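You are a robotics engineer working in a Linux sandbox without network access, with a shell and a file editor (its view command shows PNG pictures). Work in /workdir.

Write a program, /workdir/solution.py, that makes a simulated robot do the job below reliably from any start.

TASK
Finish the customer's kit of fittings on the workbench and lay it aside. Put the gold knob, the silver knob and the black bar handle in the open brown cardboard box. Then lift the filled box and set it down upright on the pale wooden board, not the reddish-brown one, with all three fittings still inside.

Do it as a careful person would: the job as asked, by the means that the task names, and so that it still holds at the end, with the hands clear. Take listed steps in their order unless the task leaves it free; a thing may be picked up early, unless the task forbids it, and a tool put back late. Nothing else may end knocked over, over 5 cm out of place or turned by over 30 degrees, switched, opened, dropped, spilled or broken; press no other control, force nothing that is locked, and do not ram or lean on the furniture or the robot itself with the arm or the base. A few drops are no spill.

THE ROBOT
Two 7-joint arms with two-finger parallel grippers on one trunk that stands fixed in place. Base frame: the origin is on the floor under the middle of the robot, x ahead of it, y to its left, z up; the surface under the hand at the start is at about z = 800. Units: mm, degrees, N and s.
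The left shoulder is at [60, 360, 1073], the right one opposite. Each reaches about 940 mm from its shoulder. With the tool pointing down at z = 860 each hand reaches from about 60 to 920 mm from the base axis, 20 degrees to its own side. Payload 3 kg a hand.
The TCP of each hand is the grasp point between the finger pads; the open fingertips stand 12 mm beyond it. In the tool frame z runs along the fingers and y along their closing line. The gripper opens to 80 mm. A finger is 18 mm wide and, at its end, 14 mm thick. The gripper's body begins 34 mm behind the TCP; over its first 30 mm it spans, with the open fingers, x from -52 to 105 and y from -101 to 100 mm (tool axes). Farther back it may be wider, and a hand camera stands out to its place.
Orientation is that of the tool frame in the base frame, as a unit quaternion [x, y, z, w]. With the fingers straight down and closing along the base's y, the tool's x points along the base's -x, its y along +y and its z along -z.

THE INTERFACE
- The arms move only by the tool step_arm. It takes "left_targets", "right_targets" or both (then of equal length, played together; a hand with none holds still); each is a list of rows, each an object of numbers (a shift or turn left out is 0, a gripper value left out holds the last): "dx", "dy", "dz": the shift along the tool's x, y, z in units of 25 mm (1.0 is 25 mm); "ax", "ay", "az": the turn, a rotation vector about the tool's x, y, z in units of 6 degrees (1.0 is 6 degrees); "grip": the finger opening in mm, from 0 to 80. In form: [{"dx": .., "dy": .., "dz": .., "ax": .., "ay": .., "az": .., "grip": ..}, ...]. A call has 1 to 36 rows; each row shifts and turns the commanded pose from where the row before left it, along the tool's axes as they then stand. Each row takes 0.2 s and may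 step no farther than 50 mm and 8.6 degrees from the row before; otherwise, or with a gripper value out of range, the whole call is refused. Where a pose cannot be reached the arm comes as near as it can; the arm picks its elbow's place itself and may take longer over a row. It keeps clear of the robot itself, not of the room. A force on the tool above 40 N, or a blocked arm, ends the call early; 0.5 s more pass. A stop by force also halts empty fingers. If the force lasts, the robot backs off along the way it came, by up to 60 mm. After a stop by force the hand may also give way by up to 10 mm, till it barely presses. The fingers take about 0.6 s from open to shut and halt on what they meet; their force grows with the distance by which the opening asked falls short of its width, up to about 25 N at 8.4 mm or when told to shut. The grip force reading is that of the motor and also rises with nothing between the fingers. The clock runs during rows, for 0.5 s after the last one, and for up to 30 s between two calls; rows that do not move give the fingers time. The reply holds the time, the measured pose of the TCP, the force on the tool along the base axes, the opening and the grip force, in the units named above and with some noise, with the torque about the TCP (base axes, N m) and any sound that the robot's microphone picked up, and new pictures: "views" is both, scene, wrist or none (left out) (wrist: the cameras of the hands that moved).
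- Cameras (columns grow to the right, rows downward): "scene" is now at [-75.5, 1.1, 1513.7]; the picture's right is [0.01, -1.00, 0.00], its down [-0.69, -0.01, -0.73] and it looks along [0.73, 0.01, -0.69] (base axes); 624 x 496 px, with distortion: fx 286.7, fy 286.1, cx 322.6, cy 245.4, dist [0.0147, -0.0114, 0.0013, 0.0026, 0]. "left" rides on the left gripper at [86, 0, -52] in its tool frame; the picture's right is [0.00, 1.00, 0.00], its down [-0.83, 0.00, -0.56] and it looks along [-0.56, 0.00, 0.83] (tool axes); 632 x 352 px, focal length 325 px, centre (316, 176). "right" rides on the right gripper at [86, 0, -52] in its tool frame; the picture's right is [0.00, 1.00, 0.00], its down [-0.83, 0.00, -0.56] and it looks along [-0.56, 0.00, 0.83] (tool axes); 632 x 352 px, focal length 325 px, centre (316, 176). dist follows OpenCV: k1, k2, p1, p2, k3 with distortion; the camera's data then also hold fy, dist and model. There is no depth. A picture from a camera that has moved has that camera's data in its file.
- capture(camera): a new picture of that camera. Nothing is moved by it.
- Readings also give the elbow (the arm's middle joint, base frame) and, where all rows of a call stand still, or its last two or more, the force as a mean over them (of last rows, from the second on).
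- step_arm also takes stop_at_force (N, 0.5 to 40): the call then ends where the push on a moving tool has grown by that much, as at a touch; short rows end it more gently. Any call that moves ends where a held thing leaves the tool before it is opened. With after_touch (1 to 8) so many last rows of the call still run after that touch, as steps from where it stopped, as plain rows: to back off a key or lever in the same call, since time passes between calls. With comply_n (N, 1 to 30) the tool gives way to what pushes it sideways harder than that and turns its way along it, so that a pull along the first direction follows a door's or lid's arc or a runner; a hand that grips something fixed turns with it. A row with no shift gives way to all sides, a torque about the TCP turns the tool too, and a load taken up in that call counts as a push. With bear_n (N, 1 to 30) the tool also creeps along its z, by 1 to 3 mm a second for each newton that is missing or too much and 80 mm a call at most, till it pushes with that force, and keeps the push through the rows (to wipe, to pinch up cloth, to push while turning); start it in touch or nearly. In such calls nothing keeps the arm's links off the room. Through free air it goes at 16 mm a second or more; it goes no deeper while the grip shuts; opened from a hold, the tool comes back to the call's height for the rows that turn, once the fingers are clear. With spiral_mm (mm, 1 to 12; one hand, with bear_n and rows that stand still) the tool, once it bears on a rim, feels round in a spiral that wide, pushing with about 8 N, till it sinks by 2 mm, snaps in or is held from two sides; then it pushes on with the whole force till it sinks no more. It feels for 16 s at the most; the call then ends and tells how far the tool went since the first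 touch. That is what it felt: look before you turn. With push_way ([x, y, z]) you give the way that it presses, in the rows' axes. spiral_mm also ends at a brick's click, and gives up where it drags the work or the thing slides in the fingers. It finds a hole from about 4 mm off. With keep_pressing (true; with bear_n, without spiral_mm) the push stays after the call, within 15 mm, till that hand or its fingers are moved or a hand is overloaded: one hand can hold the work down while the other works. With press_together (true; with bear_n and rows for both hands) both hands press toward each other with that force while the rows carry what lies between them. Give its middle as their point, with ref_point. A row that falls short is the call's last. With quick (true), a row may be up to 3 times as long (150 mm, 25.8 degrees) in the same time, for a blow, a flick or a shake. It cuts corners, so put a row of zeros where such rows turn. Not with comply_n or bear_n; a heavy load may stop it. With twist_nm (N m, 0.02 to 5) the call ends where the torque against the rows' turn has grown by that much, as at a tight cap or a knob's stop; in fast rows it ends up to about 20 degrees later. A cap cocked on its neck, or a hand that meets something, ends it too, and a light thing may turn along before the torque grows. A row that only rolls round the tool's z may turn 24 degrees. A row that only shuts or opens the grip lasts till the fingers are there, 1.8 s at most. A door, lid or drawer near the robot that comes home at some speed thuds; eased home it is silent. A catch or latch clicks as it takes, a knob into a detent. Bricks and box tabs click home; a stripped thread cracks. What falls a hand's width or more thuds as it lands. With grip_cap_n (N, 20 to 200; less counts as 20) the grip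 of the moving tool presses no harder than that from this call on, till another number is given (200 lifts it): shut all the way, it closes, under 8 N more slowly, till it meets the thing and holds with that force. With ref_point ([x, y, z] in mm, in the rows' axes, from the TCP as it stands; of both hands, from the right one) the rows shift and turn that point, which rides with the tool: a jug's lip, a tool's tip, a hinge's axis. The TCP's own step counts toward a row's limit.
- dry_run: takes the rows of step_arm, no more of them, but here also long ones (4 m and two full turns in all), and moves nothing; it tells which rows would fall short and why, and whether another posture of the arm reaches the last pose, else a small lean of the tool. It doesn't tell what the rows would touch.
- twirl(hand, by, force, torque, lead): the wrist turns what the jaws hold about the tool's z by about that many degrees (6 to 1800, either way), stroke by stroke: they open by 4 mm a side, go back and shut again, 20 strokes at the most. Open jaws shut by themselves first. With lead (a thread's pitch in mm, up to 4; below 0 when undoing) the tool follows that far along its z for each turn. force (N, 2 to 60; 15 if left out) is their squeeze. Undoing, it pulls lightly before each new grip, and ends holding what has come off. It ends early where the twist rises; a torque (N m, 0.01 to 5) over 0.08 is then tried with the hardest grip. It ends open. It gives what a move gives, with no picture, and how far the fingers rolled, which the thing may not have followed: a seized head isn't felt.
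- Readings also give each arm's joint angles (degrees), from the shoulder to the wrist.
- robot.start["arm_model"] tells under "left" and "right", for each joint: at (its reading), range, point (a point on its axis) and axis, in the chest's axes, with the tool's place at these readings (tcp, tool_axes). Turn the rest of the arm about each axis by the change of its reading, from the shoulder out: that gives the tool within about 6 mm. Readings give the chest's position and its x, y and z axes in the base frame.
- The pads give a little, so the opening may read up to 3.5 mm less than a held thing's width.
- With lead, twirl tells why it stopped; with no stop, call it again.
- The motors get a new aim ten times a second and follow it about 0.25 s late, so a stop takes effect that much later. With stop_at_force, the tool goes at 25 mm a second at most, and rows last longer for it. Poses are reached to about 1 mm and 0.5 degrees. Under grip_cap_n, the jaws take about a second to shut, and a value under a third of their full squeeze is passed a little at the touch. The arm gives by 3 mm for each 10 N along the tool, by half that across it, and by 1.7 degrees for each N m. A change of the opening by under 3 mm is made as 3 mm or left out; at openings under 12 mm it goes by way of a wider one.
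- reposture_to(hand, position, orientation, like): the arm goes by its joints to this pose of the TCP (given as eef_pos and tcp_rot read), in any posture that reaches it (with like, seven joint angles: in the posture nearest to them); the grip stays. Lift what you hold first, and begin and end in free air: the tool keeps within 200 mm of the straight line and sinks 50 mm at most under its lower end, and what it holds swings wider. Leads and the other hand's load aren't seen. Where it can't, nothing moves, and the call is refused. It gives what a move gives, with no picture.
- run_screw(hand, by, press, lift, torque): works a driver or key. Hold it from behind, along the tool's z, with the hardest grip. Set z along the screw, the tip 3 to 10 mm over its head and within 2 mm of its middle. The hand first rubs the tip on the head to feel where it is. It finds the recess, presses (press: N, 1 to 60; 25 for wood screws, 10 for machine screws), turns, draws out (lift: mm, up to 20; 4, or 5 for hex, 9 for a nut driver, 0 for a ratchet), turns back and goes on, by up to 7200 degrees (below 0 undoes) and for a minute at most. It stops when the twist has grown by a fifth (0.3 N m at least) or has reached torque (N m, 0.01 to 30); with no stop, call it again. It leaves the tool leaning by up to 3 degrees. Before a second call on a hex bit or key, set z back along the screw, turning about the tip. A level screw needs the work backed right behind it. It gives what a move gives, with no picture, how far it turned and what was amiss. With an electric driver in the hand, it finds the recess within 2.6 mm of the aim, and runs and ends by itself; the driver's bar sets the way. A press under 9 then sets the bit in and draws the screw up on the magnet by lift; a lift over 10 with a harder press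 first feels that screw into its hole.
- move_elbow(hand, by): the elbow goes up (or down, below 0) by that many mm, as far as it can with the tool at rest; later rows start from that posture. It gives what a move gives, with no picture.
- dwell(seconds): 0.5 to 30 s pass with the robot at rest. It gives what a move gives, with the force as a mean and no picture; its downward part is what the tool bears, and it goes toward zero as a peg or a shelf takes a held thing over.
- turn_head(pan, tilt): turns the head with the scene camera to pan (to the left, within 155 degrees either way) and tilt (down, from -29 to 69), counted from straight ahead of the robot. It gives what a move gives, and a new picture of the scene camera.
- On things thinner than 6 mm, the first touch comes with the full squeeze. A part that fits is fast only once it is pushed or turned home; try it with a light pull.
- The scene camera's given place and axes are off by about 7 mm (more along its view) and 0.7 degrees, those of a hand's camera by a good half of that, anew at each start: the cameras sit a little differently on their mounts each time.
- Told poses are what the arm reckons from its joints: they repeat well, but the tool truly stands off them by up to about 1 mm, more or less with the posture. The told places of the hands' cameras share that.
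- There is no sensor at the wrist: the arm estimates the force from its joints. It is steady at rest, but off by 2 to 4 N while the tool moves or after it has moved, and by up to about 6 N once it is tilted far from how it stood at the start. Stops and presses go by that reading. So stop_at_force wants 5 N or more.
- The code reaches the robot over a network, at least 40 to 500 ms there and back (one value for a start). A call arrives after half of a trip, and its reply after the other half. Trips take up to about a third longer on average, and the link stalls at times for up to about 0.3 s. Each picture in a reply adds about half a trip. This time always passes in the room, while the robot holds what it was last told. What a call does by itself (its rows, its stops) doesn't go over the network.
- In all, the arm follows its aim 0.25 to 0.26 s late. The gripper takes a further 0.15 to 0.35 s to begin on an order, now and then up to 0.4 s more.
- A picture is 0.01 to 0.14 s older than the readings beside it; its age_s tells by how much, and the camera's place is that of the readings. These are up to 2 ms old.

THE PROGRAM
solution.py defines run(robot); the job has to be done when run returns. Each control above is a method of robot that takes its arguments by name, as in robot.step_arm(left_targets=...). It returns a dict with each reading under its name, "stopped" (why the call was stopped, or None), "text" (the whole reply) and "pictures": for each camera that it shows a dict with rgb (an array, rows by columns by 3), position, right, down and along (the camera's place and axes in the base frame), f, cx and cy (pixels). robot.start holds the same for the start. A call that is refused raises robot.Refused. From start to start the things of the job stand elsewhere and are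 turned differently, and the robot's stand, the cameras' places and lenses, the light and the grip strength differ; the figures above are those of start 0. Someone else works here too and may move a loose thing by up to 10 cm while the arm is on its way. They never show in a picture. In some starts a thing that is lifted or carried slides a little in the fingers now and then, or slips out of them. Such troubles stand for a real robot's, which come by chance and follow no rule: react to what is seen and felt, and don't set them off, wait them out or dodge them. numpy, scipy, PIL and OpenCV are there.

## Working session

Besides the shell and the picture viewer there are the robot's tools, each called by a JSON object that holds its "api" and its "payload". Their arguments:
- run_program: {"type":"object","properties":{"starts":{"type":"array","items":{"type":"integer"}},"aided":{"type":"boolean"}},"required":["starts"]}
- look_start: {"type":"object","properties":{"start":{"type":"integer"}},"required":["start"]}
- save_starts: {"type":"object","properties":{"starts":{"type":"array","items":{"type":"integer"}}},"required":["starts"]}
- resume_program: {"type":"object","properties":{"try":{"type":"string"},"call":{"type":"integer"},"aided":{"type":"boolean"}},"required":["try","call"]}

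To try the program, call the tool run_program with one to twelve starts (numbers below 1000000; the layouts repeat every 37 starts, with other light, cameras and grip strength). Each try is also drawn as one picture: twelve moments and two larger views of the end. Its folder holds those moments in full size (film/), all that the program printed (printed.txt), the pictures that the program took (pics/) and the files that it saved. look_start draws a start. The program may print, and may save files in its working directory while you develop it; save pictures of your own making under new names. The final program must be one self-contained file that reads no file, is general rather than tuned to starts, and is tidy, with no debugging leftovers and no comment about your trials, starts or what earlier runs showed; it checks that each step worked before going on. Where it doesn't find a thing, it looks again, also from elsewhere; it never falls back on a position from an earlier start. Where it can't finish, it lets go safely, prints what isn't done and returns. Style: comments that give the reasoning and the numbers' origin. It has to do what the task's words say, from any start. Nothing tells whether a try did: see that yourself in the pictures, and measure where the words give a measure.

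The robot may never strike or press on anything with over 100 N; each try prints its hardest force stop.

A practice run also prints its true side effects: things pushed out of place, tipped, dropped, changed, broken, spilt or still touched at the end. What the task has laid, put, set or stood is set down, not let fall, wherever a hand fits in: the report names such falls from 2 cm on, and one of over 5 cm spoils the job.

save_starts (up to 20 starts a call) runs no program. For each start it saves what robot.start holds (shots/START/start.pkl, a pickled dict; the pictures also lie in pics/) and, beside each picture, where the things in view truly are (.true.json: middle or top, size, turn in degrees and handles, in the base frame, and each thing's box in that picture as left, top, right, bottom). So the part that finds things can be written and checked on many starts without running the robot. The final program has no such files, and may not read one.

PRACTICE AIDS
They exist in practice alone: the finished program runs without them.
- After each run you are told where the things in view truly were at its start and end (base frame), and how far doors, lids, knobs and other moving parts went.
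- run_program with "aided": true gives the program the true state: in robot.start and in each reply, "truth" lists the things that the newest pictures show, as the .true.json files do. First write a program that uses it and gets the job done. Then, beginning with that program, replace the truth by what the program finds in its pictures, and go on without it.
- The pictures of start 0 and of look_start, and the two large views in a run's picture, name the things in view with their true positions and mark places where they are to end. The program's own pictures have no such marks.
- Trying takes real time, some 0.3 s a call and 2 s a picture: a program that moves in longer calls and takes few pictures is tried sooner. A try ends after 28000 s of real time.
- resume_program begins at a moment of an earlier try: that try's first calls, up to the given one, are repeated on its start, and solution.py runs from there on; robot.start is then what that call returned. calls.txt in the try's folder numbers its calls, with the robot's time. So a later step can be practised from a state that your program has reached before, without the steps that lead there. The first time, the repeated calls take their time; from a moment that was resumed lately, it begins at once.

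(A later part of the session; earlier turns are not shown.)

```bash
cd /workdir && cat src/f_plan.py src/g_arm.py
```

```text
# ---------------------------------------------------------------------------- planning

# A grasp: the tool's pose in the thing's frame, the thing's width there, the opening that the
# fingers come and go with, and whether the thing narrows upward and so can wedge out of them.
Grasp = namedtuple("Grasp", "pose width opening wedges", defaults=(False,))
# Pitching lifts the camera over a wall of the box and lengthens the reach.
PITCHES = (0, 10, 20, 30, -10)
# Clearances, least and ample. The box and the fittings are placed to about 3 mm by a close look.
FROM_WALL, FROM_THING = (4.5, 14.0), (3.0, 12.0)
# A plain way to pack a fitting costs about 2, and one with the least clearance twice about 10.
AWKWARD = 13.0


def cheapest(choices):
    """The possible ones of these choices, whose first item is their cost, best first."""
    return sorted((choice for choice in choices if choice[0] < np.inf), key=lambda choice: choice[0])


def likeness(pose, failed):
    """A cost for being turned and pitched like poses that have failed."""
    return sum(3 * np.exp(-(wrap(pose[3] - old[3]) / 30) ** 2 - ((pose[4] - old[4]) / 15) ** 2)
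               for old in failed)


def held_pose(place, grasp):
    """The tool's pose when it holds, by this grasp, a thing that stands at this place."""
    return np.array([*to_base(place, grasp.pose[:3]), place[3] + grasp.pose[3], grasp.pose[4]])


def held_place(pose, grasp):
    """Where the thing is when the tool holds it by this grasp at this pose."""
    yaw = pose[3] - grasp.pose[3]
    return np.array([*(pose[:3] - about_z(yaw) @ grasp.pose[:3]), yaw])


def under(height, points, pose):
    """Those of the tool's points that come lower than this height at the pose, thinned."""
    points = points @ tool_axes(*pose[3:]).T + pose[:3]
    return thinned(points[points[:, 2] < height])


def gaps(points, others):
    """For each set of points, its least distance from these things, as seen from above."""
    if not others:
        return np.full(points.shape[:-2], np.inf)
    tree = cKDTree(np.vstack([thinned(body(other), 2.0) for other in others])[:, :2])
    return tree.query(points[..., :2], distance_upper_bound=FROM_THING[1])[0].min(axis=-1)


def beside(thing, things):
    """The other low things that stand on the same ground: in the box, or out of it."""
    return [other for other in things.values() if other.name not in ("box", thing.name)
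            and contains(things["box"], other) == contains(things["box"], thing)]


def low_grasp(hold, pitch):
    """The grasp with the fingertips on the ground and the fingers' middle line through the hold.

    A standing knob is widest at the ground, where pitched fingers have only a corner."""
    c, s = np.cos(np.radians(pitch)), abs(np.sin(np.radians(pitch)))
    height, wedges = 12 * c + 9 * s, hold.z == 0
    back = np.sign(pitch) * (12 * s - 9 * c if wedges else (height - hold.z) * s / c)
    point = about_z(hold.yaw) @ [back, 0, height] + [hold.x, hold.y, 0]
    return Grasp(np.array([*point, hold.yaw, pitch]), hold.width, hold.width + 15, wedges)


def grasps(hand, thing, things, view, tried):
    """The ways for this hand to take the thing where it lies, each with a cost, cheapest first.

    Those like the poses already tried in vain cost more."""
    box, found = things["box"], []
    side = -1 if contains(box, thing) else 1
    for hold, pitch in product(thing.lie.holds, PITCHES):
        grasp = low_grasp(hold, pitch)
        pose = held_pose(thing.place, grasp)
        cost = hold.cost + (pitch / 20) ** 2
        if grasp.wedges and pitch:
            # A corner holds only within 2 mm of the knob's middle; each failure speaks against it.
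            cost += (2 + (pitch / 12) ** 2) * (1 + len(tried) / 2)
        cost += likeness(pose, tried)
        cost += max(strain(hand, tcp, *pose[3:]) for tcp in (pose[:3], at_height(pose, TRAVEL)[:3]))
        if cost == np.inf:
            continue
        fingers = finger_points(grasp.opening)
        low = under(box.place[2] + BOX_HEIGHT + 5, np.vstack([HAND_POINTS, fingers]), pose)
        from_wall = (side * outside(to_own(box.place, low), BOX - WALL / 2)).min() - WALL / 2
        tips = under(thing.place[2] + KNOB_HEIGHT + 3, fingers, pose)
        cost += tightness(from_wall, *FROM_WALL)
        cost += tightness(gaps(tips, beside(thing, things)), *FROM_THING)
        if cost == np.inf:
            continue
        # Edges in the picture, where the fingers are to come down, tell of a rag or a tool.
        lanes = np.vstack([patch((12, 10), 2, (0, y * (hold.width / 2 + 17))) for y in (-1, 1)])
        lanes = to_base(np.array([*pose[:2], thing.place[2], pose[3]]), lanes)
        found.append((float(cost + 30 * view.marked(lanes).mean()), grasp))
    return cheapest(found)


def places_in_box(hand, thing, grasp, things):
    """Where in the box this hand can set the thing down by this grasp, with costs.

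    The gripper is 200 mm wide and sinks under the rim, so it has to lie roughly along the box,
    and the TCP stays within 32 mm of the box's middle in that direction."""
    box, found = things["box"], []
    packed = [other for other in things.values()
              if other.name in FITTINGS and other.name != thing.name and contains(box, other)]
    grid = np.array(list(product(range(-32, 33, 4), range(-72, 73, 6), [WALL])), float)
    fingers = finger_points(grasp.opening)
    for yaw in (turn + flip for turn in range(-30, 31, 10) for flip in (90, 270)):
        pose = np.array([0, 0, grasp.pose[2], yaw, grasp.pose[4]])
        place = held_place(pose, grasp)
        load = thinned(to_base(place, thing.lie.edges.point))
        low = np.vstack([load, under(BOX_HEIGHT + 1, np.vstack([HAND_POINTS, fingers]), pose)])
        room = BOX - WALL - np.maximum(low.max(axis=0) + grid, -low.min(axis=0) - grid)[:, :2]
        tcp = to_base(box.place, grid + pose[:3])
        cost = tightness(room.min(axis=1), *FROM_WALL) + np.maximum(*(
            strain(hand, tcp + [0, 0, rise], box.place[3] + yaw, pose[4])
            for rise in (0, TRAVEL - tcp[0, 2])))
        spots, cost = grid[cost < np.inf], cost[cost < np.inf]
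        if len(spots) == 0:
            continue
        tips = np.vstack([load, under(KNOB_HEIGHT + 3, fingers, pose)])
        cost += tightness(gaps(to_base(box.place, spots[:, None] + tips), packed), *FROM_THING)
        if thing.name != "bar handle":
            # The knobs go toward one end and off the middle line, to leave the handle a lane.
            ends = [np.sign(to_own(box.place, other.place[:3])[0]) for other in packed]
            along = spots[:, 0] * ends[0] if ends else np.abs(spots[:, 0])
            cost += (32 - along) / 12 + np.maximum(45 - np.abs(spots[:, 1]), 0) / 20
        best = cost.argmin()
        found.append((cost[best], np.array([*to_base(box.place, spots[best] + place[:3]),
                                            box.place[3] + place[3]])))
    return cheapest(found)


def carry_route(start, end):
    """The poses from where a fitting is taken to where it is set down."""
    return [start, at_height(start, TRAVEL), at_height(end, TRAVEL), end]


def packing_plans(thing, things, view, tried=()):
    """The ways to get the fitting into the box: (cost, hand, grasp, poses), cheapest first."""
    ways = [(cost, hand, grasp) for hand in SHOULDER
            for cost, grasp in grasps(hand, thing, things, view, tried)]
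    plans, ends = [], {}
    for cost, hand, grasp in cheapest(ways):
        if len(plans) >= 8 and cost > cheapest(plans)[2][0]:
            break
        # All round a standing knob, the grasps of one pitch fit into the same places.
        key = (hand, grasp.pose[4], *(() if len(thing.lie.yaws) == 1 else grasp.pose))
        if key not in ends:
            ends[key] = [(extra, held_pose(place, grasp))
                         for extra, place in places_in_box(hand, thing, grasp, things)[:3]]
        start = held_pose(thing.place, grasp)
        plans += [(cost + extra + abs(way(hand, start, end)[3]) / 180, hand, grasp,
                   carry_route(start, end)) for extra, end in ends[key]]
    return cheapest(plans)


def bare_places(things, views):
    """Places on the bench that the box could be shifted to, with costs.

    The best are bare in these wide pictures, clear of the job's other things, and where both
    hands reach in with ease: some 650 mm straight ahead."""
    box = things["box"]
    cells = np.array(list(product(range(380, 1000, 6), range(-400, 401, 6), [BENCH])))
    views = [view.only(~view.cover(body(box))) for view in views]
    doubtful = (np.any([view.marked(cells) for view in views], axis=0)
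                | ~np.any([view.shows(cells) for view in views], axis=0))
    # The ground under the box, and under its own shadow, is known to be bare.
    doubtful = cells[doubtful & (outside(to_own(box.place, cells), BOX) > 25)]
    others = [thinned(body(other)) for other in things.values()
              if other.name != "box" and not contains(box, other)]
    others = np.vstack(others + [np.zeros((1, 3))])
    found = []
    for x, y, turn in product(range(570, 791, 20), range(-160, 161, 20), range(-75, 91, 15)):
        place = np.array([x, y, BENCH, box.place[3] + turn])
        cost = (tightness(outside(to_own(place, others), BOX).min(), 15, 60)
                + (outside(to_own(place, doubtful), BOX) < 10).sum() / 4
                + ((x - 650) ** 2 + y ** 2) / 70 ** 2 + (turn / 90) ** 2)
        found.append((float(cost), place))
    return cheapest(found)


def with_box_at(place, things):
    """The things as they stand once the box, with what is in it, has come to this place."""
    box, moved = things["box"], dict(things)
    for name, thing in things.items():
        if name == "box" or name in FITTINGS and contains(box, thing):
            moved[name] = thing._replace(place=np.array([
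                *to_base(place, to_own(box.place, thing.place[:3])),
                thing.place[3] + place[3] - box.place[3]]))
    return moved


def box_plans(things, goal):
    """The ways to carry the box by a wall to the goal: (cost, hand, grasp, poses), cheapest first.

    The fingers take the wall opposite the point of balance, or the box would swing in them. A
    long wall is nearer to that point, and so it takes little more than half the torque."""
    box, found = things["box"], []
    # A fitting weighs about a sixth of the filled box.
    balance = sum((to_own(box.place, things[name].place[:3])[:2] / 6 for name in FITTINGS
                   if name in things and contains(box, things[name])), np.zeros(2))
    for hand, axis, side, flip, pitch, end_turn in product(
            SHOULDER, (0, 1), (-1, 1), (0, 180), PITCHES[:4], (0, 180)):
        point = balance.copy()
        point[axis] = side * (BOX[axis] - WALL / 2)
        # As deep a grip as leaves 5 mm between the hand and the rim.
        z = BOX_HEIGHT + 5 - (HAND_POINTS @ tool_axes(0, pitch)[2]).min()
        grasp = Grasp(np.array([*point, z, flip + 90 * (1 - axis), pitch]), WALL, 40)
        start, end = held_pose(box.place, grasp), held_pose(goal + [0, 0, 0, end_turn], grasp)
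        turn = way(hand, start, end)[3]
        # The box turns about its own middle, so that it sweeps the least room.
        poses = [held_pose(np.array([*(box.place[:2] + share * (goal - box.place)[:2]),
                                     BENCH + BOX_LIFT, box.place[3] + share * turn]), grasp)
                 for share in np.linspace(0, 1, int(abs(turn) / 15) + 2)]
        poses = [start, *poses, end]
        cost = (max(strain(hand, pose[:3], *pose[3:]) for pose in poses) + 8 * (1 - axis)
                + (pitch / 15) ** 2 + (turn / 90) ** 2)
        found.append((float(cost), hand, grasp, poses))
    return cheapest(found)


def viewpoints(hand, now, point, height, axis=None):
    """Poses from which the hand's camera sees the point from this height, with costs.

    The best look nearly straight down, with the picture's long side along the axis."""
    found = []
    for yaw, pitch in product(range(0, 360, 10), (0, 10, 25)):
        axes = tool_axes(yaw, pitch)
        sight = axes @ CAMERA_SIGHT
        pose = np.array([*(point + sight * height / sight[2] - axes @ CAMERA_MOUNT), yaw, pitch])
        cost = strain(hand, pose[:3], yaw, pitch) + ((25 - pitch) / 12) ** 2
        cost += np.abs(way(hand, now, pose)[3]) / 120 + max(450 - pose[0], 0) / 30
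        if axis is not None:
            cost += (wrap(yaw + 90 - axis, 180) / 30) ** 2
        found.append((float(cost), pose))
    return cheapest(found)


# ---------------------------------------------------------------------------- moving

REST = {"dx": 0.0}                   # a row that stands still
LIGHT, FULL = 20, 200                # the least and the greatest cap on the grip's force


class Arm:
    """One arm with its gripper and its camera."""

    def __init__(self, robot, hand):
        self.robot, self.hand, self.reply = robot, hand, robot.start
        self.mount, self.bench_tone = CAMERA_MOUNT, 0.0
        self.side = 1 if hand == "left" else -1

    @property
    def axes(self):
        return Rotation.from_quat(self.reply[f"{self.hand}_tcp_rot"]).as_matrix()

    @property
    def pose(self):
        axes = self.axes
        return np.array([*self.reply[f"{self.hand}_eef_pos"],
                         *np.degrees([np.arctan2(-axes[0, 1], axes[1, 1]), np.arcsin(axes[2, 0])])])

    @property
    def opening(self):
        return self.reply[f"{self.hand}_opening"]

    def rows(self, poses, step, turn):
        """Rows that lead through these poses, of at most so many mm and degrees each."""
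        rows, start = [], self.pose
        tcp, axes = start[:3], self.axes
        for end in poses:
            change = way(self.hand, start, end)
            count = int(max(np.linalg.norm(change[:3]) / step, np.hypot(*change[3:]) / turn)) + 1
            for pose in start + change * np.arange(1, count + 1)[:, None] / count:
                turned = tool_axes(*pose[3:])
                spin = Rotation.from_matrix(axes.T @ turned).as_rotvec(degrees=True)
                values = np.r_[(pose[:3] - tcp) @ axes / 25, spin / 6].tolist()
                rows.append(dict(zip(("dx", "dy", "dz", "ax", "ay", "az"), values)))
                tcp, axes = pose[:3], turned
            start = end
        return rows

    def play(self, rows, **options):
        """Run the rows, 36 to a call. Gives why they were stopped, or None."""
        for first in range(0, len(rows), 36):
            self.reply = self.robot.step_arm(**{f"{self.hand}_targets": rows[first:first + 36]},
                                             **options)
            if "left the tool" in (self.reply["stopped"] or ""):
                raise Snag(f"the {self.hand} hand lost what it held")
            if self.reply["stopped"]:
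                return self.reply["stopped"]
        return None

    def reaches(self, *poses):
        try:
            reply = self.robot.dry_run(**{f"{self.hand}_targets": self.rows(poses, 300, 45)})
        except self.robot.Refused:
            return False
        return f"{self.hand} hand would fall short" not in reply

    def move(self, *poses, step=40, turn=7):
        """Go through free air. What is left of the way, as after a sag, is made up once."""
        for _ in range(2):
            stopped = self.play(self.rows(poses, step, turn) + [REST] * 2)
            if stopped:
                raise Snag(f"the {self.hand} hand was {stopped}")
            poses = poses[-1:]
            if np.abs(way(self.hand, self.pose, poses[0])).max() < 2:
                return
        raise Snag(f"the {self.hand} hand didn't get to {poses[0][:3].round()}")

    def rise(self, z=TRAVEL, step=25):
        if self.pose[2] < z - 2:
            self.move(at_height(self.pose, z), step=step)

    def sink(self, pose, slow, force):
        """Go down to the pose, the last mm at 2.5 mm/s. Gives whether something was touched.

        A stop takes effect 0.25 s late, so the force of a touch grows with the speed."""
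        if self.pose[2] > pose[2] + slow and self.play(
                self.rows([at_height(pose, pose[2] + slow)], 3.5, 7), stop_at_force=force + 3):
            return True
        return bool(self.play(self.rows([pose], 0.5, 7) + [REST], stop_at_force=force))

    def grip(self, opening, cap=FULL):
        """The rows at rest cover the gripper's delay of up to 0.75 s."""
        self.play([{"grip": float(opening)}] + [REST] * 3, grip_cap_n=cap)

    def look(self):
        self.play([REST], views="wrist")
        return View(self.reply, self.hand, self.mount, self.bench_tone)

    def survey(self):
        """A wide picture of this hand's half of the bench."""
        self.rise()
        self.move(np.array([560, 290 * self.side, 1210, 0, 15]))
        return self.look()

    def calibrate(self):
        """Learn the camera's mount from the open fingers, and its colour cast from the bench."""
        self.grip(80)
        view = self.survey()
        self.mount = true_mount([view, View(self.robot.start, self.hand)])
        self.bench_tone = view.tone(patch((200, 350), BENCH, (750, 280 * self.side)))

    def park(self):
        """Stand clear of the work and of the other arm."""
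        parked = np.array([430, 480 * self.side, 1120, 0, 0])
        if np.linalg.norm(self.pose[:3] - parked[:3]) > 20:
            self.rise()
            self.move(parked)
```

```bash
cd /workdir && cat src/h_job.py; cat dev/build.sh; cat dev/hook.py 2>/dev/null
```

```text
# ---------------------------------------------------------------------------- the job

class Job:
    def __init__(self, robot):
        self.arms = {hand: Arm(robot, hand) for hand in SHOULDER}
        self.arm = self.arms["left"]         # the one at work; the other is parked
        self.things = {}                     # where each was last seen, or is thought to be
        self.view = None                     # the newest close picture
        self.thing = self.grasp = None       # what the hand last went for, and how
        self.way_back = None                 # while the hand holds that: where it was taken
        self.tried = {name: [] for name in FITTINGS}     # the poses at which each was gripped

    def use(self, hand):
        for arm in self.arms.values():
            if arm.hand != hand:
                arm.park()
        self.arm = self.arms[hand]
        self.arm.rise()

    # ------------------------------------------------------------------------ looking

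    def survey(self):
        for arm in self.arms.values():
            arm.calibrate()
        views = [arm.survey() for arm in self.arms.values()]
        for name in KINDS:
            thing = self.spot(name, views)
            if thing:
                self.things[name] = thing

    def level(self, place):
        """What the box stands on at this place."""
        board = self.things.get("board")
        return BENCH + BOARD_HEIGHT * bool(board and outside(to_own(board.place, place[:3]), BOARD) < 0)

    def spot(self, name, views, near=None):
        """The best sighting of the thing in these pictures, or None.

        With near, the search is kept to the 10 cm that it may have been moved, and a bit more."""
        low, high = (AREA_LOW, AREA_HIGH) if near is None else (near[:2] - 125, near[:2] + 125)
        box, found = self.things.get("box"), []
        for view in views:
            if name == "box":
                found += find(name, view, BENCH if near is None else self.level(near), low, high)
                continue
            if box and name in FITTINGS:
                inner = find(name, ground_view(view, box, True), box.place[2] + WALL, low, high)
                found += [(score, thing) for score, thing in inner if contains(box, thing)]
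            found += find(name, ground_view(view, box, False) if box else view, BENCH, low, high)
        return max(found, key=lambda item: item[0])[1] if found else None

    def look_at(self, point, height, axis=None, in_vain=()):
        """Bring a camera over the point. A hand that holds something does the looking itself.

        Poses like those in_vain are shunned: the hand's shadow would fall there again."""
        choices = []
        for hand, arm in self.arms.items():
            if arm is self.arm or self.way_back is None:
                far = 2.0 * (arm is not self.arm) + max(-arm.side * point[1] - 60, 0) / 30
                choices += cheapest((cost + far + likeness(pose, in_vain), hand, pose) for cost, pose
                                    in viewpoints(hand, arm.pose, point, height, axis))[:4]
        for _, hand, pose in cheapest(choices):
            self.use(hand)
            if self.arm.reaches(pose):
                self.arm.move(pose)
                self.view = self.arm.look()
                return True
        return False

    def look_closely(self, thing, in_vain):
        """Look straight at where the thing should be, and once more if it is well off that."""
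        for _ in range(3):
            height = 240 if thing.name in FITTINGS else 340
            axis = None if "knob" in thing.name else thing.place[3]
            if not self.look_at(thing.place[:3], height, axis, in_vain):
                return None
            seen = self.spot(thing.name, [self.view], thing.place)
            if seen is None:
                in_vain.append(self.arm.pose)
                return None
            if (np.linalg.norm(seen.place[:2] - thing.place[:2]) < 30
                    and (thing.name != "box" or seen.place[2] == self.level(seen.place))):
                break
            thing = seen
        return seen

    def hints(self, name):
        """Where the thing might be: where it was, then what a search of the bench turns up."""
        last = self.things.get(name)
        if last:
            yield last
        centre = last.place[:2] if last else np.array([650, 0])
        stations = sorted(product((570, 800), (-450, -150, 150, 450)),
                          key=lambda station: np.linalg.norm(station - centre))
        for x, y in [centre, *stations]:
            if self.look_at(np.array([x, y, BENCH]), 380):
                yield self.spot(name, [self.view])

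    def locate(self, name):
        in_vain = []
        for hint in self.hints(name):
            thing = hint and self.look_closely(hint, in_vain)
            if thing:
                self.settle(thing)
                return thing
        self.things.pop(name, None)
        raise Missing(f"the {name} is nowhere to be seen")

    def settle(self, thing):
        """Note where the thing is. What is in the box goes with the box."""
        box = self.things.get("box")
        if thing.name == "box" and box:
            # The box looks the same from both ends, so it is taken to have turned the least.
            thing.place[3] = box.place[3] + wrap(thing.place[3] - box.place[3], 180)
            self.things = with_box_at(thing.place, self.things)
        self.things[thing.name] = thing

    def note(self, thing, place):
        """Note where the hand has brought the thing."""
        if thing.name == "box":
            self.things = with_box_at(place, self.things)
        else:
            self.things[thing.name] = thing._replace(place=place)

    # ------------------------------------------------------------------------ taking and putting

    def last_look(self, thing):
        """From over the thing, see that neither it nor the box was moved. Gives its small shift."""
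        view, box = self.arm.look(), self.things["box"]
        if not stands_still(view, box):
            raise Snag("the box isn't where it was")
        # A wall of the box may hide a fitting from here; then the fingers have to tell.
        ground = ground_view(view, box, contains(box, thing))
        if thing.name == "box" or ground.shows(body(thing)).mean() < 0.6:
            return np.zeros(2)
        seen = self.spot(thing.name, [view], thing.place)
        if seen is None:
            # In the hand's shadow the colours fade, but the outline stays.
            place, match, _ = fit(ground, thing.lie.edges, thing.place, len(thing.lie.yaws) > 1)
            seen = thing._replace(place=place) if match > KINDS[thing.name].least else None
        if seen is None or cKDTree(body(thing)).query(body(seen))[0].max() > 6:
            self.things[thing.name] = seen or thing
            raise Snag(f"the {thing.name} isn't where it was")
        return seen.place[:2] - thing.place[:2]

    def take(self, thing, grasp):
        """Come down on the thing from over it, grip it and try the grip."""
        arm, pose = self.arm, held_pose(thing.place, grasp)
        self.thing, self.grasp = thing, grasp
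        arm.move(at_height(pose, TRAVEL))
        arm.grip(grasp.opening)
        pose[:2] += self.last_look(thing)
        if thing.name in FITTINGS:
            self.tried[thing.name].append(pose)
        # The fingers feel for the ground, which they find within 2 mm of where it should be.
        # After a slip a fitting may also lie on the board, and the box may lean on a tool.
        depth, leeway = (0, 25) if thing.name == "box" else (3, BOARD_HEIGHT + 2)
        touched = arm.sink(at_height(pose, pose[2] - depth), depth + 6, 5)
        if touched and arm.pose[2] > pose[2] + leeway:
            raise Snag(f"the hand met something over the {thing.name}")
        # Fingers that were told to shut would shoot a knob away if it wedged out of them.
        arm.grip(grasp.width - 4 if grasp.wedges else 0)
        width = arm.opening
        # The pads give by up to 3.5 mm, and far less on a thin thing.
        if not max(grasp.width - 3.3, grasp.width / 2) < width < grasp.width + 4:
            raise Snag(f"the fingers shut to {width} mm on the {thing.name}")
        # A bad grip shows on a lift that is too low for a fall to matter.
        self.way_back = arm.pose
        arm.rise(arm.pose[2] + 12, step=4)
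        if grasp.wedges and arm.opening > width - 1.2:
            arm.grip(0, LIGHT)               # from now on the fingers follow a slide
        if arm.opening < width - 1.2:
            raise Snag(f"the {thing.name} slides in the fingers")

    def holds(self):
        """A knob that has slid right down to its foot still has over half its width."""
        return self.way_back is not None and self.arm.opening > self.grasp.width / 2

    def note_held(self):
        """Note the held thing as under the hand, which is where it would be after a slip."""
        self.note(self.thing, at_height(held_place(self.arm.pose, self.grasp), BENCH))

    def carry(self, *poses, **pace):
        """Move with the thing in hand, and feel that it is still there afterward."""
        self.arm.move(*poses, **pace)
        if not self.holds():
            raise Snag(f"the {self.thing.name} slipped out")

    def set_down(self, place, depth=5):
        """Lower the held thing till it rests at the place, let go and rise.

        Gives False if it meets something higher up. It may have slid in the fingers: the box by
        the depth of their grip, a knob by 2 mm for each mm that it reads narrower."""
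        arm, grasp, pose = self.arm, self.grasp, held_pose(place, self.grasp)
        is_box = self.thing.name == "box"
        slack = 40 if is_box else 14 + 2 * max(grasp.width - 2 - arm.opening, 0)
        # The box's weight comes off the hand first, and counts toward the touch.
        touched = arm.sink(at_height(pose, pose[2] - depth), slack + depth, 7 if is_box else 5)
        if not self.holds():
            raise Snag(f"the {self.thing.name} slipped out")
        if touched and arm.pose[2] > pose[2] + slack:
            return False
        arm.grip(grasp.opening)
        self.way_back = None
        self.note(self.thing, place)
        arm.rise()
        return True

    def let_go(self):
        """After a snag: put back what is still held, open, and rise."""
        arm, home = self.arm, self.way_back
        if home is not None:
            try:
                arm.play([REST] * 5)         # time for emptied fingers to shut
                if self.holds() and np.linalg.norm((arm.pose - home)[:2]) > 10:
                    level = home[2] + BOX_LIFT if self.thing.name == "box" else TRAVEL
                    arm.rise(level)
                    arm.move(at_height(home, arm.pose[2]), step=15, turn=4)
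            except Snag as snag:
                print(f"The {self.thing.name} can't be brought back: {snag}")
            try:
                if self.holds():
                    arm.sink(at_height(arm.pose, home[2] - 5), 25, 7)
            except Snag as snag:
                print(f"The {self.thing.name} can't be set down: {snag}")
            self.note_held()
            self.way_back = None
        arm.grip(self.grasp.opening if self.grasp else 80)
        arm.rise()

    # ------------------------------------------------------------------------ the steps

    def first_in_reach(self, plans):
        """Cost, grasp and poses of the first plan that its arm can follow; that arm is put to work."""
        for cost, hand, grasp, poses in plans[:12]:
            self.use(hand)
            if self.arm.reaches(at_height(poses[0], TRAVEL), *poses):
                return cost, grasp, poses
        return np.inf, None, None

    def destination(self, thing, grasp):
        """The best place in the box that the hand reaches with the thing that it holds."""
        arm = self.arm
        places = [(cost + abs(way(arm.hand, arm.pose, held_pose(place, grasp))[3]) / 180, place)
                  for cost, place in places_in_box(arm.hand, thing, grasp, self.things)]
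        for _, place in cheapest(places):
            if arm.reaches(*carry_route(arm.pose, held_pose(place, grasp))[1:]):
                return place
        raise Snag(f"the hand finds no place for the {thing.name}")

    def is_packed(self, name):
        """Whether the newest picture shows the fitting in the box, or else a closer one does."""
        box, last = self.things["box"], self.things.get(name)
        seen = last and contains(box, last) and self.spot(name, [self.view], last.place)
        if seen and contains(box, seen):
            self.settle(seen)
            return True
        return contains(box, self.locate(name))

    def pack(self, name):
        """One try at a fitting. Gives True once it is seen to lie in the box."""
        box = self.locate("box")
        if self.is_packed(name):
            return True
        if not stands_still(self.view, box):
            raise Snag("the box isn't where it was")
        thing = self.things[name]
        cost, grasp, _ = self.first_in_reach(
            packing_plans(thing, self.things, self.view, self.tried[name]))
        if cost > AWKWARD:
            working = self.arm.hand
            if self.make_room(thing, cost):
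                return False
            if grasp is None:
                raise Snag(f"no grasp gets the {name} into the box")
            self.use(working)
        self.take(thing, grasp)
        for _ in range(3):
            place = self.destination(thing, grasp)
            self.carry(*carry_route(self.arm.pose, held_pose(place, grasp))[1:3], step=20)
            view = self.arm.look()
            load = to_base(held_place(self.arm.pose, grasp), thing.lie.edges.point)
            if stands_still(view.only(~view.cover(load)), self.things["box"]) and self.set_down(place):
                return False
            print(f"The way down isn't free for the {name}; looking at the box again.")
            self.locate("box")
        raise Snag(f"the {name} doesn't go in")

    def make_room(self, thing, cost):
        """Shift the box, which stands too far off for the hands or too near the fitting.

        Gives False if there is no place for it that makes the packing clearly easier."""
        views = [arm.survey() for arm in self.arms.values()]
        for _, place in bare_places(self.things, views)[:20]:
            plans = packing_plans(thing, with_box_at(place, self.things), self.view,
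                                  self.tried[thing.name])
            if plans and plans[0][0] < cost - 4:
                print(f"Shifting the box, to get the {thing.name} into it.")
                self.carry_box(place)
                return True
        return False

    def carry_box(self, goal):
        _, grasp, poses = self.first_in_reach(box_plans(self.things, goal))
        if grasp is None:
            raise Snag("no hand can carry the box to its place")
        self.take(self.things["box"], grasp)
        self.carry(poses[1], step=8)
        self.carry(*poses[2:-1], step=15, turn=4)
        # Should the board have been moved, the box goes on down to the bench.
        if not self.set_down(held_place(poses[-1], grasp), goal[2] - BENCH + 5):
            raise Snag("something is in the way of the box")

    def board_under(self, box):
        """The board, where the box stands over it.

        The box is the larger and hides it, unless the board was moved while the box was on its
        way. Then it sticks out, and shows from over one of the long walls."""
        views, board = [self.view], self.things["board"]
        for side in (-1, 1):
            if self.look_at(to_base(box.place, (0, side * (BOX[1] + 20), 0)), 340, box.place[3]):
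                views.append(self.view)
        self.settle(self.spot("board", views, board.place) or board)
        return self.things["board"]

    def lay_aside(self):
        """One try at the box. Gives True once it is seen to stand on the middle of the board."""
        box, board = self.locate("box"), self.things.get("board")
        covered = board and outside(to_own(box.place, board.place[:3]), BOX) < 0
        board = self.board_under(box) if covered else self.locate("board")
        if np.linalg.norm((box.place - board.place)[:2]) < 20:
            return True
        self.carry_box(at_height(board.place, BENCH + BOARD_HEIGHT))
        return False

    def achieve(self, step, *arguments):
        """Try the step till it is seen to be done. Gives whether it was."""
        for _ in range(TRIES):
            try:
                if step(*arguments):
                    return True
            except Missing as missing:
                print(f"Giving up: {missing}")
                self.let_go()
                return False
            except Snag as snag:
                print(f"Trying again: {snag}")
                self.let_go()
        return False

    def work(self):
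        """Do the job. Gives what isn't done."""
        self.survey()
        for _ in range(2):
            left_out = [name for name in FITTINGS if not self.achieve(self.pack, name)]
            if left_out:
                return [f"the {name} isn't in the box" for name in left_out] + ["the box isn't laid aside"]
            if not self.achieve(self.lay_aside):
                return ["the box doesn't stand on the pale board"]
            self.locate("box")
            if all(self.is_packed(name) for name in FITTINGS):
                return []
        return ["a fitting came out of the box again"]


def run(robot):
    job = Job(robot)
    try:
        undone = job.work()
    except (Snag, robot.Refused) as trouble:
        undone = [f"the job broke off, since {trouble}"]
    try:
        job.let_go()
        job.arm.park()
    except (Snag, robot.Refused) as trouble:
        print(f"The hand stays where it is: {trouble}")
    print("Not done: " + "; ".join(undone) if undone else "Done: the filled box stands on the pale board.")
#!/bin/bash
cd /workdir; cat src/*.py > solution.py; [ "$1" = final ] || cat dev/hook.py >> solution.py; [ -n "$2" ] && cat $2 >> solution.py; python3 -c "import ast;ast.parse(open('solution.py').read())"; python3 -m pyflakes solution.py 2>/dev/null | grep -v redefinition; wc -l solution.py


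# ======== development logging
import pickle, time
_run = run
_LOG = []
_SHORT = {'open order box': 'box', 'bar handle': 'bar handle', 'pale shelf blank': 'board', 'cabinet knob': 'knob'}
class _Proxy:
    def __init__(s, r): s._r = r; s.start = r.start; s.Refused = r.Refused; s.last = r.start
    def __getattr__(s, n):
        f = getattr(s._r, n)
        def g(**k):
            out = f(**k)
            if n == 'dry_run':
                if 'fall short' in out['text']: print('   dry:', out['text'][:150])
                return out
            s.last = out
            h = 'left' if 'left_targets' in k else 'right'
            rows = k.get(h + '_targets', [])
            print(f"   #{len(_LOG)} t{out['time']:.0f} {h[0]} n{len(rows)} {out[h+'_eef_pos']} op {out[h+'_opening']} F {out[h+'_wrist_force']} T {out[h+'_ft_torque']}", 'guard' * ('stop_at_force' in k), (out['stopped'] or '')[:110], out.get('sound', ''), 'PIC' * ('views' in k))
            if 'views' in k:
                p = dict(out['pictures'][h]); p['png'] = cv2.imencode('.png', p.pop('rgb')[:, :, ::-1])[1]
                a = _JOB[0].arms[h]
                _LOG.append(dict(hand=h, pic=p, truth=out.get('truth'), pos=out[h+'_eef_pos'], rot=out[h+'_tcp_rot'], opening=out[h+'_opening'], mount=a.mount, bench=a.bench_tone, time=out['time'],
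                                 known={n: ([i for i, l in enumerate(KINDS[n].lies) if l is t.lie][0], t.place.copy()) for n, t in _JOB[0].things.items()}, spots=[]))
            return out
        return g
_JOB = []; np.set_printoptions(suppress=True)
_init, _spot, _take, _still, _find = Job.__init__, Job.spot, Job.take, stands_still, find
_BEST = []
def find(*a):
    r = _find(*a); _BEST.extend(r); return r
def _i(s, r): _JOB.append(s); _init(s, r)
def _s(s, name, views, near=None):
    _BEST.clear(); t = _spot(s, name, views, near); msg = 'none'
    if t:
        sc = [c for c, x in _BEST if x is t][0]
        msg = f"{t.place.round(1)} lie{[i for i, l in enumerate(KINDS[name].lies) if l is t.lie][0]} sc {sc:.2f}"
        T = [x for x in (s.arm.robot.last.get('truth') or []) if _SHORT.get(x['name'], '?') in name]
        c = to_base(t.place, [0, 13 * (name == 'bar handle'), 0])
        if T:
            x = min(T, key=lambda x: np.linalg.norm(x['centre'][:2] - c[:2]))
            msg += f" err {np.linalg.norm(x['centre'][:2] - c[:2]):.1f} z {x['foot_top_z']} tilt {x['tilt']}"
    if _LOG: _LOG[-1]['spots'].append((name, near))
    print('SPOT', name, msg); return t
def _t(s, thing, grasp):
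    print('TAKE', thing.name, s.arm.hand, grasp.pose.round(1)); _take(s, thing, grasp)
def stands_still(view, box):
    r = _still(view, box); e = box.lie.edges
    print('STILL', r, [np.round(fit(view, Edges(*(v[np.abs(e.tangent[:, a]) > 0.9] for v in e)), box.place)[1:], 2).tolist() for a in (0, 1)]); return r
Job.__init__, Job.spot, Job.take = _i, _s, _t
import builtins
_OUT = []
def print(*a):
    line = ' '.join(map(str, a)); _OUT.append(line)
    if not line.startswith(('   ', 'SPOT', 'TAKE', 'STILL')): builtins.print(line)
def run(robot):
    try: _run(_Proxy(robot))
    finally:
        pickle.dump(_LOG, open('log.pkl', 'wb')); open('trace.txt', 'w').write('\n'.join(_OUT) + '\n')
```

```bash
cd /workdir && cat dev/ed.py dev/pics.py dev/common.py dev/sum.py dev/lost.py dev/plan2.py; ls runs | tail -15
```

```text
def sub(f, a, b):
    s=open(f).read(); assert s.count(a)==1,(f,a,s.count(a)); open(f,'w').write(s.replace(a,b))
def between(f, a, b, new):
    s=open(f).read(); i=s.index(a); j=s.index(b,i); open(f,'w').write(s[:i]+new+s[j:])
A,B,C,D,E,F,G,H=('src/'+n for n in ('a_head.py','b_geom.py','c_shapes.py','d_view.py','e_find.py','f_plan.py','g_arm.py','h_job.py'))
from show import *
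# usage: pics.py run:index[:name] ... : draws what find() sees of that thing
ims=[]
for a in sys.argv[1:]:
    run,i,*name=a.split(':'); e=load('runs/'+run)[int(i)]; v=View(reply(e),e['hand'],e['mount'],e['bench']); F=[]
    K={n:Thing(n,KINDS[n].lies[l],p) for n,(l,p) in e['known'].items()}
    if name:
        n=FULL[name[0]]
        F=find(n,ground_view(v,K['box'],False) if 'box' in K else v,800,AREA_LOW,AREA_HIGH)
        if 'box' in K: F+=find(n,ground_view(v,K['box'],True),K['box'].place[2]+WALL,AREA_LOW,AREA_HIGH)
        print(a,[(round(float(s),2),[k for k,l in enumerate(KINDS[n].lies) if l is t.lie][0],t.place.round().tolist()) for s,t in sorted(F,key=lambda x:-x[0])[:3]])
    ims.append(draw(v,e['pic']['rgb'],[t for s,t in sorted(F,key=lambda x:-x[0])[:2]],(0,0,255)))
while len(ims)%2: ims.append(ims[0]*0)
cv2.imwrite('dev/t.png',np.vstack([np.hstack(ims[i:i+2]) for i in range(0,len(ims),2)]))
import sys,glob; sys.path.insert(0,'dev')
from data import *
for f in sorted(glob.glob('src/*.py')): exec(compile(open(f).read(),f,'exec'))
np.set_printoptions(precision=2,suppress=True,linewidth=200)
def reply(e):
    h=e['hand']; return {'pictures':{h:e['pic']},h+'_eef_pos':e['pos'],h+'_tcp_rot':e['rot'],h+'_opening':e['opening']}
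def fixT(T):
    h=T['handle'].copy(); h[3]+=180; h[:3]=to_base(h,[0,-13,0]); T['handle']=h; return T
FULL={'gold':'gold knob','silver':'silver knob','handle':'bar handle','box':'box','board':'board'}
def things(s): return {FULL[k]:Thing(FULL[k],KINDS[FULL[k]].lies[0],p) for k,p in fixT(truth(s)).items()}
import sys,glob,re,numpy as np
for d in sorted(glob.glob(f'runs/{sys.argv[1]}_*')):
    L=open(d+'/trace.txt').read().split('\n')
    S={}
    for l in L:
        m=re.match(r'SPOT (\w+).* lie(\d) sc ([\d.]+)(?: err ([\d.]+))?',l)
        if m: S.setdefault(m[1],[]).append((float(m[3]),float(m[4] or 0),int(m[2])))
    st=[(a,b) for l in L if l.startswith('STILL True') for a,b in eval(l[11:]) if b>.12]
    print(d[5:],' '.join(f"{k}:{min(x[0] for x in v):.2f}/{max(x[1] for x in v[1:] or v):.0f}{'L' if any(x[2] for x in v) else ''}" for k,v in S.items()),'still',min(st)[0] if st else '', 'none',sum('none' in l for l in L if l.startswith('SPOT') and 'board' not in l),'dry',sum('dry:' in l for l in L),'|',' '.join(re.sub(r'TAKE (\w\w).* (l|r)\w+ \[.* (-?\d+)\. *\]',r'\1\2\3',l) for l in L if l.startswith('TAKE')))
import sys,glob,re
for d in sorted(sum((glob.glob(f'runs/{a}_*') for a in sys.argv[1:]),[])):
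    L=open(d+'/trace.txt').read().split('\n'); out=[]; cur=None
    for l in L:
        if l.startswith('TAKE'):
            m=re.match(r'TAKE (\w\w).* (l|r)\w+ \[.* (-?\d+)\. *\]',l); cur=dict(n=m[1]+m[3],o=[],t0=None,end=''); out.append(cur); continue
        r=re.match(r'   #\d+ t(\d+) \w n(\d+) \[(.*?), (\S+), (\S+)\] op (\S+) F \[.*, (\S+)\] T .*?\] (.*)',l)
        if not r or cur is None or cur['end']: continue
        o=float(r[6]); z=float(r[5])-800
        W={'go':32,'si':32,'ba':11,'bo':6}[cur['n'][:2]]
        if o<W and not cur['o'] and z>70: continue
        if o<W: cur['o'].append(o); cur['t0']=cur['t0'] or int(r[1])
        if 'left the tool' in l: cur['end']=f"X z{z:.0f} +{int(r[1])-cur['t0']}s"
        elif o>=W and cur['o']: cur['end']='ok'
        if 'as much' in l and cur['o']: cur['touch']=z
    f=lambda c:f"{c['n']}:{c['o'][0] if c['o'] else ''}"+(f">{c['o'][-1]}" if c['o'] and c['o'][0]-c['o'][-1]>.5 else '')+(' '+c['end'] if c['end']!='ok' else f" t{c.get('touch',0):.0f}")
    if any('X' in c['end'] or (c['o'] and c['o'][0]-c['o'][-1]>.5) for c in out): print(d[5:],' | '.join(map(f,out)))
from common import *
import time
class FV:
    def marked(s,p): return np.zeros(p.shape[:-1],bool)
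def sim(T,s):
    out=[]; t=time.time()
    for n in FITTINGS:
        th=T[n]; P=packing_plans(th,T,FV())
        if not P: out.append(n[0]+' NONE'); continue
        c,h,g,poses=P[0]; p=held_place(poses[-1],g); T[n]=th._replace(place=p); o=to_own(T['box'].place,p[:3])
        G=[(c_,h_) for h_ in SHOULDER for c_,g_ in grasps(h_,th,T|{n:th},FV(),()) if g_.pose[4]==0]
        P0=[x for x in P if x[2].pose[4]==0]
        out.append(f"{n[0]}{h[0].upper()} p{g.pose[4]:.0f} c{c:.1f}"+(f" x{g.pose[0]:.0f}" if n[0]=='b' else '')+f" ({o[0]:.0f},{o[1]:.0f})"+('' if g.pose[4]==0 or n[0]=='b' else f" [take0 {min(G)[0] if G else -1:.1f} plan0 {P0[0][0] if P0 else -1:.1f}]"))
    R=box_plans(T,at_height(T['board'].place,812))
    c,h,g,p=R[0]; out.append(f"box{h[0]} c{c:.1f} p{g.pose[4]:.0f} turn{way(h,p[1],p[-1])[3]:.0f}")
    print(s,T['box'].place[[0,1,3]].round(),' | '.join(out))
if __name__=='__main__':
    for s in range(37): sim(things(s),s)
018_start4
018_start6
018_start8
019_start20
019_start23
019_start24
019_start25
019_start27
019_start28
019_start29
019_start30
019_start31
019_start32
019_start33
019_start34
```

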